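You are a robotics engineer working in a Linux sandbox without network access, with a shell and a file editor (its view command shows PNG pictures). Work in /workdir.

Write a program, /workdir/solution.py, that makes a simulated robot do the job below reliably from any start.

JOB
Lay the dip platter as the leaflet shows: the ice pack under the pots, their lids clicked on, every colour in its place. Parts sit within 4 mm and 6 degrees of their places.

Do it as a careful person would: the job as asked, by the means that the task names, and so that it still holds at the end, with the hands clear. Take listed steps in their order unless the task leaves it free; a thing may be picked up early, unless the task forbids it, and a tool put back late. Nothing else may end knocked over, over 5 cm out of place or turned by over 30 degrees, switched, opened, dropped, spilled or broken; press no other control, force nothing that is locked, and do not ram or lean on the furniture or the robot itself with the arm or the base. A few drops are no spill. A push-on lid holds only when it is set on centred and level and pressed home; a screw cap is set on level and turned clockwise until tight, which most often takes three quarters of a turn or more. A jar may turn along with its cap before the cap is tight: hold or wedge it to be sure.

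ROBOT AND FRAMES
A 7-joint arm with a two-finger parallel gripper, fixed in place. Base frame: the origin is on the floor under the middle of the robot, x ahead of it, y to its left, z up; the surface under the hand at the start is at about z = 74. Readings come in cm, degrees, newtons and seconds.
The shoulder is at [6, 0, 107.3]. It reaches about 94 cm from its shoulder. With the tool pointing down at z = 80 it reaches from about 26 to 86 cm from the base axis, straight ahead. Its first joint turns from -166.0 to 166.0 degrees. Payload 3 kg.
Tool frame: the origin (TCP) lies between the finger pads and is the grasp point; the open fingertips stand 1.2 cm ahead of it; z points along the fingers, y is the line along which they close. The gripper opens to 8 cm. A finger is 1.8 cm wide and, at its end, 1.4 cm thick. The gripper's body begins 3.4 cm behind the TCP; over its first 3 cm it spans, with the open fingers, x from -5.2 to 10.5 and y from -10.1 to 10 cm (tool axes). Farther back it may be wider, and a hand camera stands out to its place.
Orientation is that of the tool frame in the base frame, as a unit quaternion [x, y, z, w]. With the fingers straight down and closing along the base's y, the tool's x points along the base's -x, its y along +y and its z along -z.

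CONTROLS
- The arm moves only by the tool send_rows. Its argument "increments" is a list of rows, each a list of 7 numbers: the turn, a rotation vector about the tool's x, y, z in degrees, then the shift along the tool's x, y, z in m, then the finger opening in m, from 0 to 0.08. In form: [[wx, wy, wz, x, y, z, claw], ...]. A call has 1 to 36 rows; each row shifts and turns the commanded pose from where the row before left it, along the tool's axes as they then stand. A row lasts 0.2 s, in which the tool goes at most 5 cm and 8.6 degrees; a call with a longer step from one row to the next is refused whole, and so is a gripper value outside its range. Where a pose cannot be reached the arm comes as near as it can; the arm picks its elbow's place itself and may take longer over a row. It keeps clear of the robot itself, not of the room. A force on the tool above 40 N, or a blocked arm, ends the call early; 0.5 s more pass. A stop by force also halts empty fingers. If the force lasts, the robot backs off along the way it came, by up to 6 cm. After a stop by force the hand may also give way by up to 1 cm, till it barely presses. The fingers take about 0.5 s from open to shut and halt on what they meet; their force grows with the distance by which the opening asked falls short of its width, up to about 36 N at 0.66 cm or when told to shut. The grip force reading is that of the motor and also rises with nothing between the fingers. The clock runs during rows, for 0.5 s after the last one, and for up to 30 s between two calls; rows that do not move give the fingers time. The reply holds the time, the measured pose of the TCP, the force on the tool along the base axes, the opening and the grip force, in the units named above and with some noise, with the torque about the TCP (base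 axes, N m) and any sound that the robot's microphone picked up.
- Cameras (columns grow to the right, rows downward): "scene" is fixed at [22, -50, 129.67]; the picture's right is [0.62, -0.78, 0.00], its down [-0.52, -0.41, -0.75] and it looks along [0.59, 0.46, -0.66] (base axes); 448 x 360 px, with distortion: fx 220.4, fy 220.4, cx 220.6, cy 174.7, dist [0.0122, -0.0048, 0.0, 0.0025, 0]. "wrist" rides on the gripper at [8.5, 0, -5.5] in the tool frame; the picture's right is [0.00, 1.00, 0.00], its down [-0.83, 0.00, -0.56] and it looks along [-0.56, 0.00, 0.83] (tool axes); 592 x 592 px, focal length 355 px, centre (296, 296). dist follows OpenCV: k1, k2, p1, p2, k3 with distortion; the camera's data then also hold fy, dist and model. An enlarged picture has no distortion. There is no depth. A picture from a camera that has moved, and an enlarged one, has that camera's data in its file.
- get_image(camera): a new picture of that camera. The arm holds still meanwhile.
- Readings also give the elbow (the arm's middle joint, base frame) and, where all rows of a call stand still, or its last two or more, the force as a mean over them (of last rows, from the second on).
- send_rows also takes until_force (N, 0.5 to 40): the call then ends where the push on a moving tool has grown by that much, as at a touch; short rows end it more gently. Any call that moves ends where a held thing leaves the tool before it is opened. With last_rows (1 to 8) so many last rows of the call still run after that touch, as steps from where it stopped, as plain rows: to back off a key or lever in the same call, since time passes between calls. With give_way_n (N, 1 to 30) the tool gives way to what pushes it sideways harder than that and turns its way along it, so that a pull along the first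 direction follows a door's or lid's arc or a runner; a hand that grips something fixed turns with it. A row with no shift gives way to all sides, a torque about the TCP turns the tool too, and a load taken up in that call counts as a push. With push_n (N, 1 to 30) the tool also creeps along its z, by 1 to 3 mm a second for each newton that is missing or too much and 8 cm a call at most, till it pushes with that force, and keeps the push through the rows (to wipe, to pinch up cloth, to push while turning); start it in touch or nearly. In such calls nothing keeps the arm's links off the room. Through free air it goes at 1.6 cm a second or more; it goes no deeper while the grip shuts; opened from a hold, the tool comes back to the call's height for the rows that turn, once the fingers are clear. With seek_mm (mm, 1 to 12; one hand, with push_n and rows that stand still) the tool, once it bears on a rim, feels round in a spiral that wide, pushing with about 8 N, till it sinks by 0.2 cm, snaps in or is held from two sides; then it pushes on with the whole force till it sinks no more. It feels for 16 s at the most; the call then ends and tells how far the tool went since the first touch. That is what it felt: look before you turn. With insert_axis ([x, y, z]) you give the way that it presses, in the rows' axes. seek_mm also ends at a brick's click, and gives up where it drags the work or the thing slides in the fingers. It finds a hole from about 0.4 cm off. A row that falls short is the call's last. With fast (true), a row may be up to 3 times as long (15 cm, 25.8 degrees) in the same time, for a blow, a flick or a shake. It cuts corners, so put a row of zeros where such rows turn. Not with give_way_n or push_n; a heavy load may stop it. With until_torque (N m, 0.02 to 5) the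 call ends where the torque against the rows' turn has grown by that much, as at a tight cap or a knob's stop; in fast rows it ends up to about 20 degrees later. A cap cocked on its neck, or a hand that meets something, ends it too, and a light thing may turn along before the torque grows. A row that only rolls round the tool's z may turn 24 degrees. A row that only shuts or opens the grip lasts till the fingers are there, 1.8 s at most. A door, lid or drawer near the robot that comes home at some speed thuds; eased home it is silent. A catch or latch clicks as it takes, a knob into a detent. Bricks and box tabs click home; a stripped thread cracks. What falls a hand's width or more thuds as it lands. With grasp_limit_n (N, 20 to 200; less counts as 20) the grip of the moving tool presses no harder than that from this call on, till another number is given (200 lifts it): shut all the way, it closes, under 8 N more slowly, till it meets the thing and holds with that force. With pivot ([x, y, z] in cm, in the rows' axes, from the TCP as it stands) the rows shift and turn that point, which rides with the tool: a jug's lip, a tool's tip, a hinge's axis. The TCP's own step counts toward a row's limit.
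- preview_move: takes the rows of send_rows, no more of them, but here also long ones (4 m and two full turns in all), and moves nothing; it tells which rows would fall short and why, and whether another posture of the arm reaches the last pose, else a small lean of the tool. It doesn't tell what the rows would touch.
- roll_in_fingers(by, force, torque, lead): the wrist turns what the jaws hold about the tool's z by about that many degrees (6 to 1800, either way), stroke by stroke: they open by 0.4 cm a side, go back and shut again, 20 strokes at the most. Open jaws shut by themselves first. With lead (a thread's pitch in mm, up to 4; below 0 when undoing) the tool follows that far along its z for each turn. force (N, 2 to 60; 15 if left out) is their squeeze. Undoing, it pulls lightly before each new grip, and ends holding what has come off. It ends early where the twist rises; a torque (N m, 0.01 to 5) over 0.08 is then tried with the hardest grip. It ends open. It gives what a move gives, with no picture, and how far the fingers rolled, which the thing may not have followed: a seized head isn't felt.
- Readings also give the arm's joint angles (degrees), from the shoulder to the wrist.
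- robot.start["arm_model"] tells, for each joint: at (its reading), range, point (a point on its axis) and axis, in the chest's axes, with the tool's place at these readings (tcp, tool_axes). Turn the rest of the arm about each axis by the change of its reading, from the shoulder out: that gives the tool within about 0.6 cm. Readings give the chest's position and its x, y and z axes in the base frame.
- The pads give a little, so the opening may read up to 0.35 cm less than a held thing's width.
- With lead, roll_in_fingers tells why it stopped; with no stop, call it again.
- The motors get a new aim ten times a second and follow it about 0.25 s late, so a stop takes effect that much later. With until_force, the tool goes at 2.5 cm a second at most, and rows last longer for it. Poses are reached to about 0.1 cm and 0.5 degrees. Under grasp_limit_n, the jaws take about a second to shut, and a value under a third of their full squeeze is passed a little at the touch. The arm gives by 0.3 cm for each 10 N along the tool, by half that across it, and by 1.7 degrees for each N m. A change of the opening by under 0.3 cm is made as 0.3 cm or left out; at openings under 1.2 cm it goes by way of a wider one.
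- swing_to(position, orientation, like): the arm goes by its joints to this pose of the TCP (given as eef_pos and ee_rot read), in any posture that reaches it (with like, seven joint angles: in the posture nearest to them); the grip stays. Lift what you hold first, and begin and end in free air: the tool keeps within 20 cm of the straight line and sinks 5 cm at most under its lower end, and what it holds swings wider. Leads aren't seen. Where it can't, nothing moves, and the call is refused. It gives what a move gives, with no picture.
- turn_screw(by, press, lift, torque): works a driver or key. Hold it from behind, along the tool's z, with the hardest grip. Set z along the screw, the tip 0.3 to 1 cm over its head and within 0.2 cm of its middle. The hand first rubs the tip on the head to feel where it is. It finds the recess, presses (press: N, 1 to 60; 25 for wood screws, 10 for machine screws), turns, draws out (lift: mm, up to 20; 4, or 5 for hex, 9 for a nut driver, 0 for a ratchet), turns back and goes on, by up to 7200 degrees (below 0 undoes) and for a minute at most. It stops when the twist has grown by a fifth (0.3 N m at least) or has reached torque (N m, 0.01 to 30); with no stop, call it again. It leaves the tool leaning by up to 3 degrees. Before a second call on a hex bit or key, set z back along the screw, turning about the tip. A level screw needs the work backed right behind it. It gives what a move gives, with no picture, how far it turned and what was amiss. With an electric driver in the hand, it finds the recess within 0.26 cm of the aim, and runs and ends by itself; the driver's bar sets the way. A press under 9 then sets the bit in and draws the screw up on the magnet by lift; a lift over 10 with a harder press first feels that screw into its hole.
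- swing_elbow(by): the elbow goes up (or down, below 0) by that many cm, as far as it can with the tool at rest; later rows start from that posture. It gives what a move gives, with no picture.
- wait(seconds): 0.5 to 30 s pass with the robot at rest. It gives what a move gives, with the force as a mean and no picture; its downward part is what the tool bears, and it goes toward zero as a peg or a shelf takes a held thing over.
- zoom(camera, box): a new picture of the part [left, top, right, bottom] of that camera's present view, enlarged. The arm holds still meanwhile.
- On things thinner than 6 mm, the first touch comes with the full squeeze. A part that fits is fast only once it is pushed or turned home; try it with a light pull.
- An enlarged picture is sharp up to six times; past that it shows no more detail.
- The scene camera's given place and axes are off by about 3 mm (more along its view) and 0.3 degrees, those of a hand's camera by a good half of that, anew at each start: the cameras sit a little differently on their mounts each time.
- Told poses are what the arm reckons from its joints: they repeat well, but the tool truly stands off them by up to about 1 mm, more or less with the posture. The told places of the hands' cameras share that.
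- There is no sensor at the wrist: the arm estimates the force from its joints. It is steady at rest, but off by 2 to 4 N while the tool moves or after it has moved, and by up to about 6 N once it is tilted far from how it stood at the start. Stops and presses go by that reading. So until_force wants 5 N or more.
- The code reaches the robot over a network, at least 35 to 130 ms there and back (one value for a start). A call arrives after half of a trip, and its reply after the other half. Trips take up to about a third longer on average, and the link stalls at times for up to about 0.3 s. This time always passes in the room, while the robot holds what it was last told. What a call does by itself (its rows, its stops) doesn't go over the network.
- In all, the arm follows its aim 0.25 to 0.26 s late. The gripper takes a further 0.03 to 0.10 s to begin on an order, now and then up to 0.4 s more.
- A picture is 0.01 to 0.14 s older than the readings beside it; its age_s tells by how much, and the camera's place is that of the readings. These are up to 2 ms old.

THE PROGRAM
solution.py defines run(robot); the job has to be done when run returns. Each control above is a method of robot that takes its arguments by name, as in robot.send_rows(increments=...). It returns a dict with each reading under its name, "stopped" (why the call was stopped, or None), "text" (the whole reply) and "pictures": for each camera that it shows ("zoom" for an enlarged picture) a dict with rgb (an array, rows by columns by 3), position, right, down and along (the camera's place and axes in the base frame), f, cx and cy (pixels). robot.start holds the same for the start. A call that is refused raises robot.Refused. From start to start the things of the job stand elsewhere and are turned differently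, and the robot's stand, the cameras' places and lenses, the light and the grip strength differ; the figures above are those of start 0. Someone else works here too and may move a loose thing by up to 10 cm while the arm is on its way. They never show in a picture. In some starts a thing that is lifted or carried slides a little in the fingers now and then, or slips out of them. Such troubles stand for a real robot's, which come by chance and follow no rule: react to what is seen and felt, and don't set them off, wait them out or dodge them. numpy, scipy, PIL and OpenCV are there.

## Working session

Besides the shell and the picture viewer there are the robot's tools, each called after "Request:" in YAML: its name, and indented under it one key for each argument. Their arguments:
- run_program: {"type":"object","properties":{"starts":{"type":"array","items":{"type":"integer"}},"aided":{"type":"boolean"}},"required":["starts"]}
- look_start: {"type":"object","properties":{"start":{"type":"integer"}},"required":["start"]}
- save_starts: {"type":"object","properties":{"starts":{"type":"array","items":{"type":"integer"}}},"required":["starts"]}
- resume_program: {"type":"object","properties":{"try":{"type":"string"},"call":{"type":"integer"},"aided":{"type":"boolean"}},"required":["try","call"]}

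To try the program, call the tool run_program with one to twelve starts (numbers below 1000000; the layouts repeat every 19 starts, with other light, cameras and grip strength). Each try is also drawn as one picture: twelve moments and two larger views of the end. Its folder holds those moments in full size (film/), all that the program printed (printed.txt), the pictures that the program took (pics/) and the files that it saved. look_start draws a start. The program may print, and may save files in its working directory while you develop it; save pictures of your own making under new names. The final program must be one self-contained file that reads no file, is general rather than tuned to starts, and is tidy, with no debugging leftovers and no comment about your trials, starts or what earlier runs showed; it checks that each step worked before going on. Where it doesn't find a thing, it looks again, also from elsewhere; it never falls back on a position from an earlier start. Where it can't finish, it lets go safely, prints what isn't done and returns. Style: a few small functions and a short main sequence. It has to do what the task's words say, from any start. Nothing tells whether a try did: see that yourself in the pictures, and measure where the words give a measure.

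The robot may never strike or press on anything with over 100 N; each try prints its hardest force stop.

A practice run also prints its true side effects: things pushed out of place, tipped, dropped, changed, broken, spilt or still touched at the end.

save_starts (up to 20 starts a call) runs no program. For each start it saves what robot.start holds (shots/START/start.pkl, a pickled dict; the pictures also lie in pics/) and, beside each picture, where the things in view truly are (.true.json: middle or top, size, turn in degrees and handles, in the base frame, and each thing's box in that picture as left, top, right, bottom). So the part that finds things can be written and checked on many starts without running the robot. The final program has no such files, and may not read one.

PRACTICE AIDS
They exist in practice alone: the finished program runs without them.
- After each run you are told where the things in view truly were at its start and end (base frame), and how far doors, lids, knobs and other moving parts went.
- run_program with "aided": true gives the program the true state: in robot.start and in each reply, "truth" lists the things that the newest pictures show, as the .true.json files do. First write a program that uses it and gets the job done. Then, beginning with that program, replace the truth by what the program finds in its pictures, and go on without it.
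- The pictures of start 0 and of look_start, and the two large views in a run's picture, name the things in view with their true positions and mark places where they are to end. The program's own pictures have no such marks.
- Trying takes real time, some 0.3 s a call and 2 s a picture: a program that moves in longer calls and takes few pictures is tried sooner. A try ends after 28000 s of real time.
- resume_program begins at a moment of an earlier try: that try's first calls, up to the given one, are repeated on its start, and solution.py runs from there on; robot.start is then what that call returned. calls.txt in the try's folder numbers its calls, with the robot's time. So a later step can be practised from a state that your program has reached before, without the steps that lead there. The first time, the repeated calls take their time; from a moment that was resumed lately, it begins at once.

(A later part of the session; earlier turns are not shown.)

View /workdir/view/m.png

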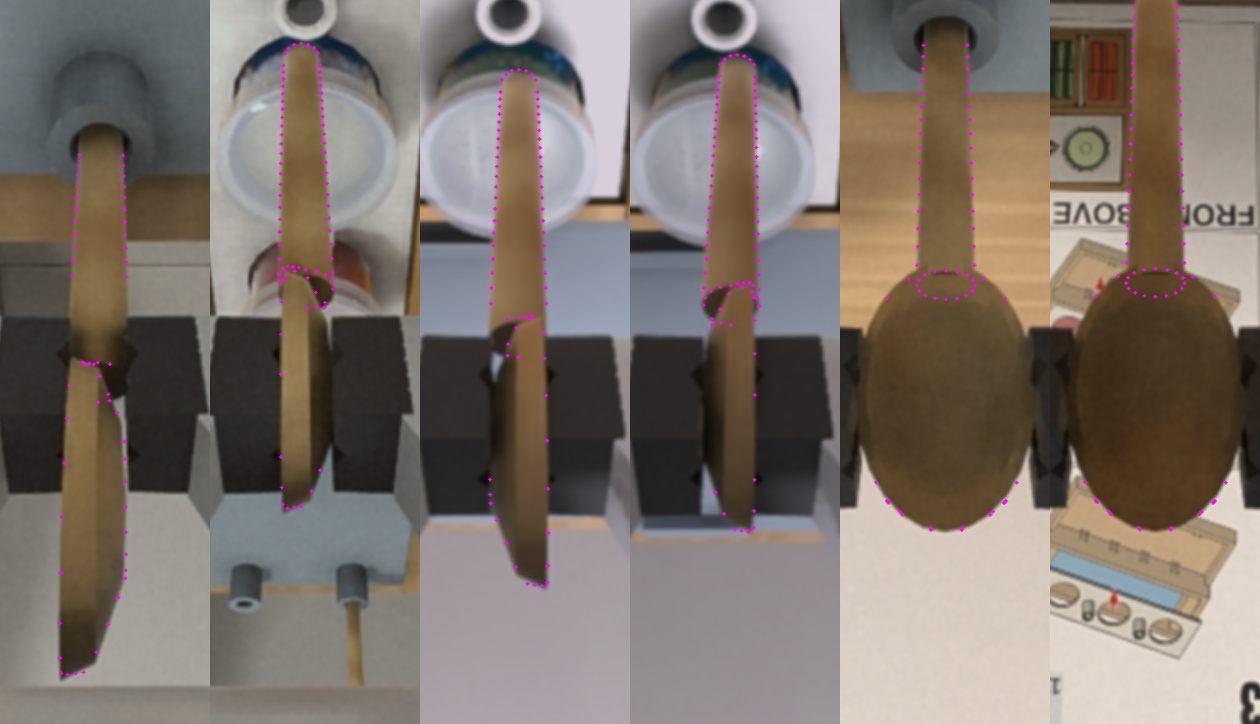

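```bash
cd /workdir && cat > sp.sh <<'E'
#!/bin/sh
awk -v a=$2 -v b=$3 '$1+0>=a && $1+0<=b' runs/$1/log.txt | grep -v -E "confirm (platter|leaflet|.*pot|lid|.*bundle|divider|ice)|search (platter|leaflet|.*pot|lid|.*bundle|divider|ice)| survey$| recover$| base True| exact|send_rows stopped in row|  lower|!! (pick_up|go_in|move_ex)" | sed -E 's/ c[0-9]+ t[0-9]+//; s/\[(0\.[0-9]+, ){3,}/[../; s/ +/ /g; s/clock.*//' | cut -c1-150 | uniq
E
chmod +x sp.sh; ./sp.sh 036_start108 42 240
```

```text
 42 inhand [..0.67] w 5.43 
 42 go_in 0.016838788496585266 dz -0.08
 43 CHECK lid off 0.10 0.0
 43 press_on
 43 send_rows None snap F [-5.0, -1.4, 22.5] w 1.03 [5.21 8.62 9.61]
 43 plan spoon pick [90. 0. -0.] put [90. 0. -0.] open 1.9
 44 confirm spoon True [..0.43] [ 7.92 -41.99 0.8 ] ERR [ 0.01 0.12 -0.02] yaw 0.1 tilt 0/0 
 44 plan spoon pick [90. 0. -0.] put [90. 0. -0.] open 1.9
 45 send_rows None thud F [-0.2, -1.2, 0.5] w 1.48 [ 1.65 4.05 19.89]
 45 DROP spoon [ 1.61 4.14 11.59]
 45 !! put_down dropped on purpose
 51 search spoon True [..0.68] [-6.28 5.71 1.5 ] ERR [-0.07 0.04 0.33] yaw 39.4 tilt 86/85
 53 confirm spoon True [0.66, 0.62] [-6.23 5.79 1.11] ERR [-0.03 0.11 -0.11] yaw 38.9 tilt 86/85 
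 53 confirm spoon True [..0.71] [ 0.38 -42. 0.8 ] ERR [-0. 0.07 0.11] yaw 0.1 tilt 0/0 
 53 plan spoon PARK pick [-61. 7. -21.] put [ 87. 13. -23.] open 1.1
 55 confirm spoon True [0.68, 0.68] [-6.25 5.67 1.2 ] ERR [-0.04 0.01 0.05] yaw 39.2 tilt 85/85 
 55 plan spoon PARK pick [-59. 14. -18.] put [ 86. 6. -22.] open 1.9
 56 !! put_down it slipped out of the fingers
 62 search spoon True [..0.69] [-17. 0.49 0.45] ERR [ 0.06 -0.24 0.07] yaw 1.2 tilt 90/90
 64 confirm spoon True [0.69, 0.69, 0.69] [-17.19 0.49 0.45] ERR [ 0.02 -0.26 0.07] yaw -0.3 tilt 90/90 
 64 confirm spoon True [..0.66] [ 0.38 -42. 0.8 ] ERR [-0.03 0.07 0.12] yaw 0.2 tilt 0/0 
 64 plan spoon PARK pick [ 87. -37. 2.] put [-90. -53. -0.] open 4.4
 66 confirm spoon True [0.74, 0.75, 0.75] [-17.11 0.87 0.45] ERR [0.04 0.13 0.07] yaw 0.2 tilt 90/90 
 66 plan spoon PARK pick [ 87. -37. 2.] put [-90. -53. -0.] open 4.4
 72 search spoon True [..0.61] [-17.72 -3.66 0.45] ERR [ 0.01 -0.23 0.08] yaw -0.6 tilt 90/90
 74 confirm spoon True [0.7, 0.69, 0.69] [-17.8 -3.57 0.45] ERR [-0.02 -0.14 0.08] yaw -1.0 tilt 90/90 
 74 confirm spoon True [..0.67] [ 0.4 -41.99 0.8 ] ERR [0.01 0.05 0.13] yaw 0.2 tilt 0/0 
 74 plan spoon PARK pick [ 89. -37. 1.] put [-90. -53. -0.] open 4.4
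 76 confirm spoon True [0.78, 0.78, 0.78] [-17.75 -3.23 0.45] ERR [-0.02 0.19 0.08] yaw -0.5 tilt 90/90 
 76 plan spoon PARK pick [ 90. -37. 0.] put [-90. -53. -0.] open 4.4
 82 search spoon True [..0.56] [-18.16 -4.63 0.45] ERR [0.07 0.01 0.07] yaw -0.6 tilt 90/90
 84 confirm spoon True [0.65, 0.64, 0.65] [-18.27 -4.87 0.45] ERR [-0. -0.24 0.07] yaw -1.0 tilt 90/90 
 84 confirm spoon True [..0.66] [ 0.4 -42. 0.8] ERR [-0.01 0.06 0.12] yaw 0.2 tilt 0/0 
 84 plan spoon PARK pick [ 86. -37. 3.] put [-90. -53. -0.] open 4.4
 86 confirm spoon True [0.76, 0.76, 0.74] [-18.21 -4.53 0.45] ERR [0.02 0.11 0.07] yaw -0.5 tilt 90/90 
 86 plan spoon PARK pick [ 86. -37. 2.] put [-90. -53. -0.] open 4.4
 88 inhand [..0.7] SLID [-0.28 0.19 0.37 -0.55 -2.74 1.23] w 2.19 ERR [-0.04 0. 0.2 ] yaw -7.1 tilt 3/2
 88 !! put_down it slipped out of the fingers
 88 send_rows None thud F [-0.3, -0.2, 2.0] w 0.4 [ 7.98 -40.96 13.97]
 94 search spoon False [..0.13] [ 8.03 -42.02 4.18] (true far [ 68.6 -26.5 80.4])
100 search spoon True [..0.55] [-6.2 15.15 1.15] (true far [ 68.6 -26.5 80.4])
102 confirm spoon False [0.34] [-6.2 15.15 1.15] (true far [ 68.6 -26.5 80.4]) 
108 search spoon False [..0.13] [-6.21 15.19 1.13] (true far [ 68.6 -26.5 80.4])
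114 search spoon True [..0.36] [10.98 5.27 -0. ] (true far [ 68.6 -26.5 80.4])
116 confirm spoon False [0.23] [10.98 5.27 -0. ] (true far [ 68.6 -26.5 80.4]) 
122 search spoon False [..0.13] [11.01 5.31 -0.04] (true far [ 68.6 -26.5 80.4])
128 search spoon True [..0.18] [-8.86 15.09 1.22] (true far [ 68.6 -26.5 80.4])
130 confirm spoon False [0.29] [-8.86 15.09 1.22] (true far [ 68.6 -26.5 80.4]) 
136 search spoon False [..0.15] [-8.88 15.11 1.23] (true far [ 68.6 -26.5 80.4])
142 search spoon True [..0.25] [-9.43 15.1 1.28] (true far [ 68.6 -26.5 80.4])
144 confirm spoon False [0.3] [-9.43 15.1 1.28] (true far [ 68.6 -26.5 80.4]) 
150 search spoon False [..0.14] [-9.42 15.12 1.27] (true far [ 68.6 -26.5 80.4])
156 search spoon True [..0.67] [-7.32 14.17 2.45] (true far [ 68.6 -26.5 80.4])
158 confirm spoon False [0.19] [-7.32 14.17 2.45] (true far [ 68.6 -26.5 80.4]) 
164 search spoon True [..0.36] [10.7 -7.22 -0.01] (true far [ 68.6 -26.5 80.4])
166 confirm spoon False [0.19] [10.7 -7.22 -0.01] (true far [ 68.6 -26.5 80.4]) 
166 !! recover the spoon is lost
166 FAILED the spoon is lost
166 plan spoon pick [90. 0. -0.] put [90. 0. 0.] open 1.9
167 confirm spoon True [..0.48] [ 0.42 -42.08 0.8 ] ERR [-0.05 -0.05 -0.01] yaw 0.1 tilt 0/0 
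167 plan spoon pick [90. 0. -0.] put [90. 0. 0.] open 1.9
168 SLIDE 0.8377688704694043 0.7
169 inhand [..0.49] w 0.7 ERR [-0.03 -0.28 0.75] yaw -0.1 tilt 0/0
169 go_in 0.8003314018249483 dz 0.70
170 confirm spoon True [0.47, 0.48, 0.48] [ 5.01 -4.85 2.67] ERR [-0.05 -0.21 0.06] yaw -0.6 tilt 0/0 off 0.19 0.0
170 CHECK spoon off 0.19 0.0
170 RECOVERED 0
170 plan spoon PARK pick [89. 0. -0.] put [-0. -0. -0.] open 2.9
172 confirm spoon True [0.82, 0.81, 0.72] [ 5.01 -4.71 2.63] ERR [-0.06 -0.07 0.02] yaw -1.3 tilt 0/0 off 0.04 0.0
172 plan spoon PARK pick [89. -0. -0.] put [-0. -0. -0.] open 2.9
174 inhand [..0.39] w 0.74 ERR [-0.1 -0.04 0.03] yaw -1.1 tilt 1/0
175 STICKS True 5
175 go_in 0.18000000000000682 dz 0.00
176 confirm spoon True [..0.41] [ 7.98 -42.03 0.78] ERR [ 0.01 0.01 -0.02] yaw -1.3 tilt 0/0 
176 CHECK spoon off 37.58 0.0
176 plan spoon pick [-0. 0. -0.] put [90. 0. 0.] open 1.9
177 confirm spoon True [..0.41] [ 7.99 -42. 0.8 ] ERR [ 0.02 0.04 -0. ] yaw -1.3 tilt 0/0 
177 plan spoon pick [-0. 0. -0.] put [90. 0. 0.] open 1.9
178 SLIDE 1.6642264315652247 0.67
179 inhand [..0.53] SLID [ 0.87 0.14 1.25 -0.74 5.39 0.27] w 0.65 ERR [ 0.02 -0.43 0.4 ] yaw -0.1 tilt 5/1
179 FEEL sank 0.18 
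179 go_in 4.410339031219479 dz 4.33
180 inhand [..0.43] w 0.65 ERR [ 0.02 -0.46 0.14] yaw -0.5 tilt 0/6
180 FEEL sank 0.09 
180 go_in 4.360353336334228 dz 4.22
181 inhand [..0.47] w 0.68 ERR [-0.02 -0.4 0.09] yaw -0.2 tilt 0/6
181 FEEL sank 0.03 
181 go_in 4.390342845916749 dz 4.23
182 inhand [..0.48] w 0.68 ERR [-0. -0.45 -0.01] yaw -0.5 tilt 1/6
182 FEEL sank 0.02 
182 go_in 4.270344276428219 dz 4.23
182 !! put_down it does not go in
182 put_aside
182 !! put_down it slipped out of the fingers
182 !! put_aside it slipped out of the fingers
188 search spoon True [..0.74] [ 7.06 -29.94 1.24] ERR [ 0.14 -0.11 -0.07] yaw 0.2 tilt 90/90
190 confirm spoon True [0.79, 0.81, 0.73] [ 6.94 -29.86 1.24] ERR [ 0.02 -0.03 -0.07] yaw 0.1 tilt 90/90 
190 confirm spoon True [0.46, 0.48, 0.45] [ 9.59 -8.01 0.79] (true far [ 74. -19.8 75.3]) 
190 plan spoon PARK pick [-101. 37. -7.] put [ 45. 37. -37.] open 2.9
192 confirm spoon True [0.83, 0.83, 0.78] [ 6.97 -29.89 1.24] ERR [ 0.02 -0.05 -0.08] yaw -0.2 tilt 90/90 
192 plan spoon PARK pick [-101. 37. -7.] put [ 45. 37. -37.] open 2.9
194 inhand [..0.62] w 0.8 ERR [-0.06 -0.07 -0.1 ] yaw -7.2 tilt 0/0
195 STICKS True 5
195 go_in 0.11999999999999034 dz -0.04
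196 confirm spoon True [..0.42] [ 8.75 -41.37 0.78] ERR [ 0.39 0.36 -0.03] yaw -37.0 tilt 0/6 
196 CHECK spoon off 37.27 0.0
196 plan spoon pick [135. -0. 0.] put [90. 0. 0.] open 2.9
198 confirm spoon True [..0.36] [ 7.76 -41.83 0.89] ERR [ 0. -0.06 0.05] yaw -38.9 tilt 6/6 
198 plan spoon pick [133. -6. 1.] put [90. -7. 0.] open 2.9
199 SLIDE 2.1040245302499505 0.65
200 inhand [..0.64] SLID [-0.87 0.23 1.6 -1.33 -4.98 0.22] w 0.63 ERR [0.04 0.07 0.52] yaw -0.5 tilt 5/3
200 FEEL sank 0.16 
200 go_in 4.580354290008543 dz 4.52
201 inhand [..0.65] w 0.63 ERR [-0.01 0.16 0.32] yaw 0.0 tilt 1/7
201 FEEL sank 0.19 
201 go_in 4.440355243682873 dz 4.34
202 inhand [..0.63] w 0.65 ERR [-0.05 0.16 0.13] yaw -0.5 tilt 0/6
202 FEEL sank 2.42 
202 go_in 2.040359058380119 dz 1.92
203 inhand [..0.61] w 0.65 ERR [-0.04 0.25 0.12] yaw -0.1 tilt 0/8
203 FEEL sank 0.24 
203 go_in 1.7703552436828573 dz 1.66
203 !! put_down it does not go in
203 put_aside
204 inhand [..0.53] w 0.65 ERR [ 0.58 0.06 -0.23] yaw 0.3 tilt 0/12
205 STICKS True 5
205 go_in 0.5100000000000051 dz 0.38
205 send_rows None thud F [-2.0, 0.9, 1.2] w 1.44 [ 0.74 -41.99 11.2 ]
211 search spoon True [..0.69] [ -5.7 -40.18 1.24] ERR [ 0.05 -0.04 -0.06] yaw -0.9 tilt 90/90
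213 confirm spoon True [0.74, 0.74, 0.72] [ -5.78 -40.13 1.24] ERR [-0.03 0.01 -0.06] yaw -0.8 tilt 90/90 
213 confirm spoon True [0.51, 0.58, 0.4] [ 9.58 -8.1 1.07] (true far [ 67.7 -23.2 75.3]) 
213 plan spoon PARK pick [15. 0. 0.] put [90. -0. -0.] open 4.4
215 confirm spoon True [0.83, 0.83, 0.8] [ -5.84 -40.14 1.24] ERR [-0.09 -0.01 -0.06] yaw -0.9 tilt 90/90 
215 plan spoon PARK pick [15. 0. 0.] put [90. -0. -0.] open 4.4
217 inhand [..0.71] w 2.26 ERR [ 0.01 -0.17 0.07] yaw 0.6 tilt 90/90
217 go_in 0.0 dz 0.08
218 confirm spoon True [0.47, 0.49, 0.45] [-22.78 0.28 0.46] ERR [-0.01 -0.12 -0.06] yaw 0.3 tilt 90/90 
218 CHECK spoon off 30.23 81.0
218 plan spoon pick [ 89. -45. 1.] put [ -0. -0. -45.] open 4.4
220 confirm spoon True [0.56, 0.57, 0.55] [-22.8 0.31 0.46] ERR [-0.01 -0.08 -0.06] yaw 0.1 tilt 90/90 
220 plan spoon pick [ 89. -45. 1.] put [ -0. -0. -45.] open 4.4
222 inhand [..0.81] w 2.24 ERR [-0.17 -0.04 -0.16] yaw -9.0 tilt 0/0
222 go_in 0.090365734100331 dz -0.02
223 confirm spoon True [0.81, 0.82, 0.76] [ 4.8 -4.48 2.56] ERR [-0.1 -0.02 -0.05] yaw -8.3 tilt 0/0 off 0.11 0.0
223 CHECK spoon off 0.12 0.0
223 RECOVERED 2
223 plan spoon PARK pick [91. 0. 0.] put [-0. -0. -0.] open 2.9
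225 confirm spoon True [0.79, 0.79, 0.79] [ 4.85 -4.48 2.54] ERR [-0.06 -0.02 -0.06] yaw -2.8 tilt 0/0 off 0.11 0.0
225 plan spoon PARK pick [96. 0. -0.] put [-0. -0. -0.] open 2.9
227 inhand [..0.4] w 0.74 ERR [-0.16 0.03 -0. ] yaw -1.4 tilt 1/0
228 STICKS True 5
228 go_in 0.09000000000000341 dz -0.01
229 confirm spoon True [..0.35] [ 7.88 -42. 0.78] ERR [-0.08 0.06 -0.01] yaw -1.9 tilt 0/1 
229 CHECK spoon off 37.85 0.0
229 plan spoon pick [-1. -0. -0.] put [90. -0. -0.] open 1.9
230 confirm spoon True [..0.4] [ 8.01 -42.08 0.8 ] ERR [-0.04 -0.03 0.01] yaw -1.9 tilt 0/1 
230 plan spoon pick [-1. 0. 0.] put [90. -0. -0.] open 1.9
231 send_rows None thud F [-0.3, 0.9, 0.8] w 1.44 [-1.71 -4.46 19.59]
231 DROP spoon [-1.71 -4.5 11.19]
231 !! put_down dropped on purpose
237 search spoon True [..0.55] [-7.22 -3.93 1.25] ERR [ 0.1 -0.09 -0.06] yaw 0.7 tilt 90/90
239 confirm spoon True [0.39, 0.37, 0.51] [-7.21 -3.86 1.25] ERR [-0.02 0.04 -0.06] yaw 2.1 tilt 90/90 
239 confirm spoon True [0.52, 0.5, 0.43] [ 9.61 -8.19 0.79] (true far [63.2 16.7 75.3]) 
239 plan spoon PARK pick [66. 0. -0.] put [90. -0. -0.] open 1.9
```

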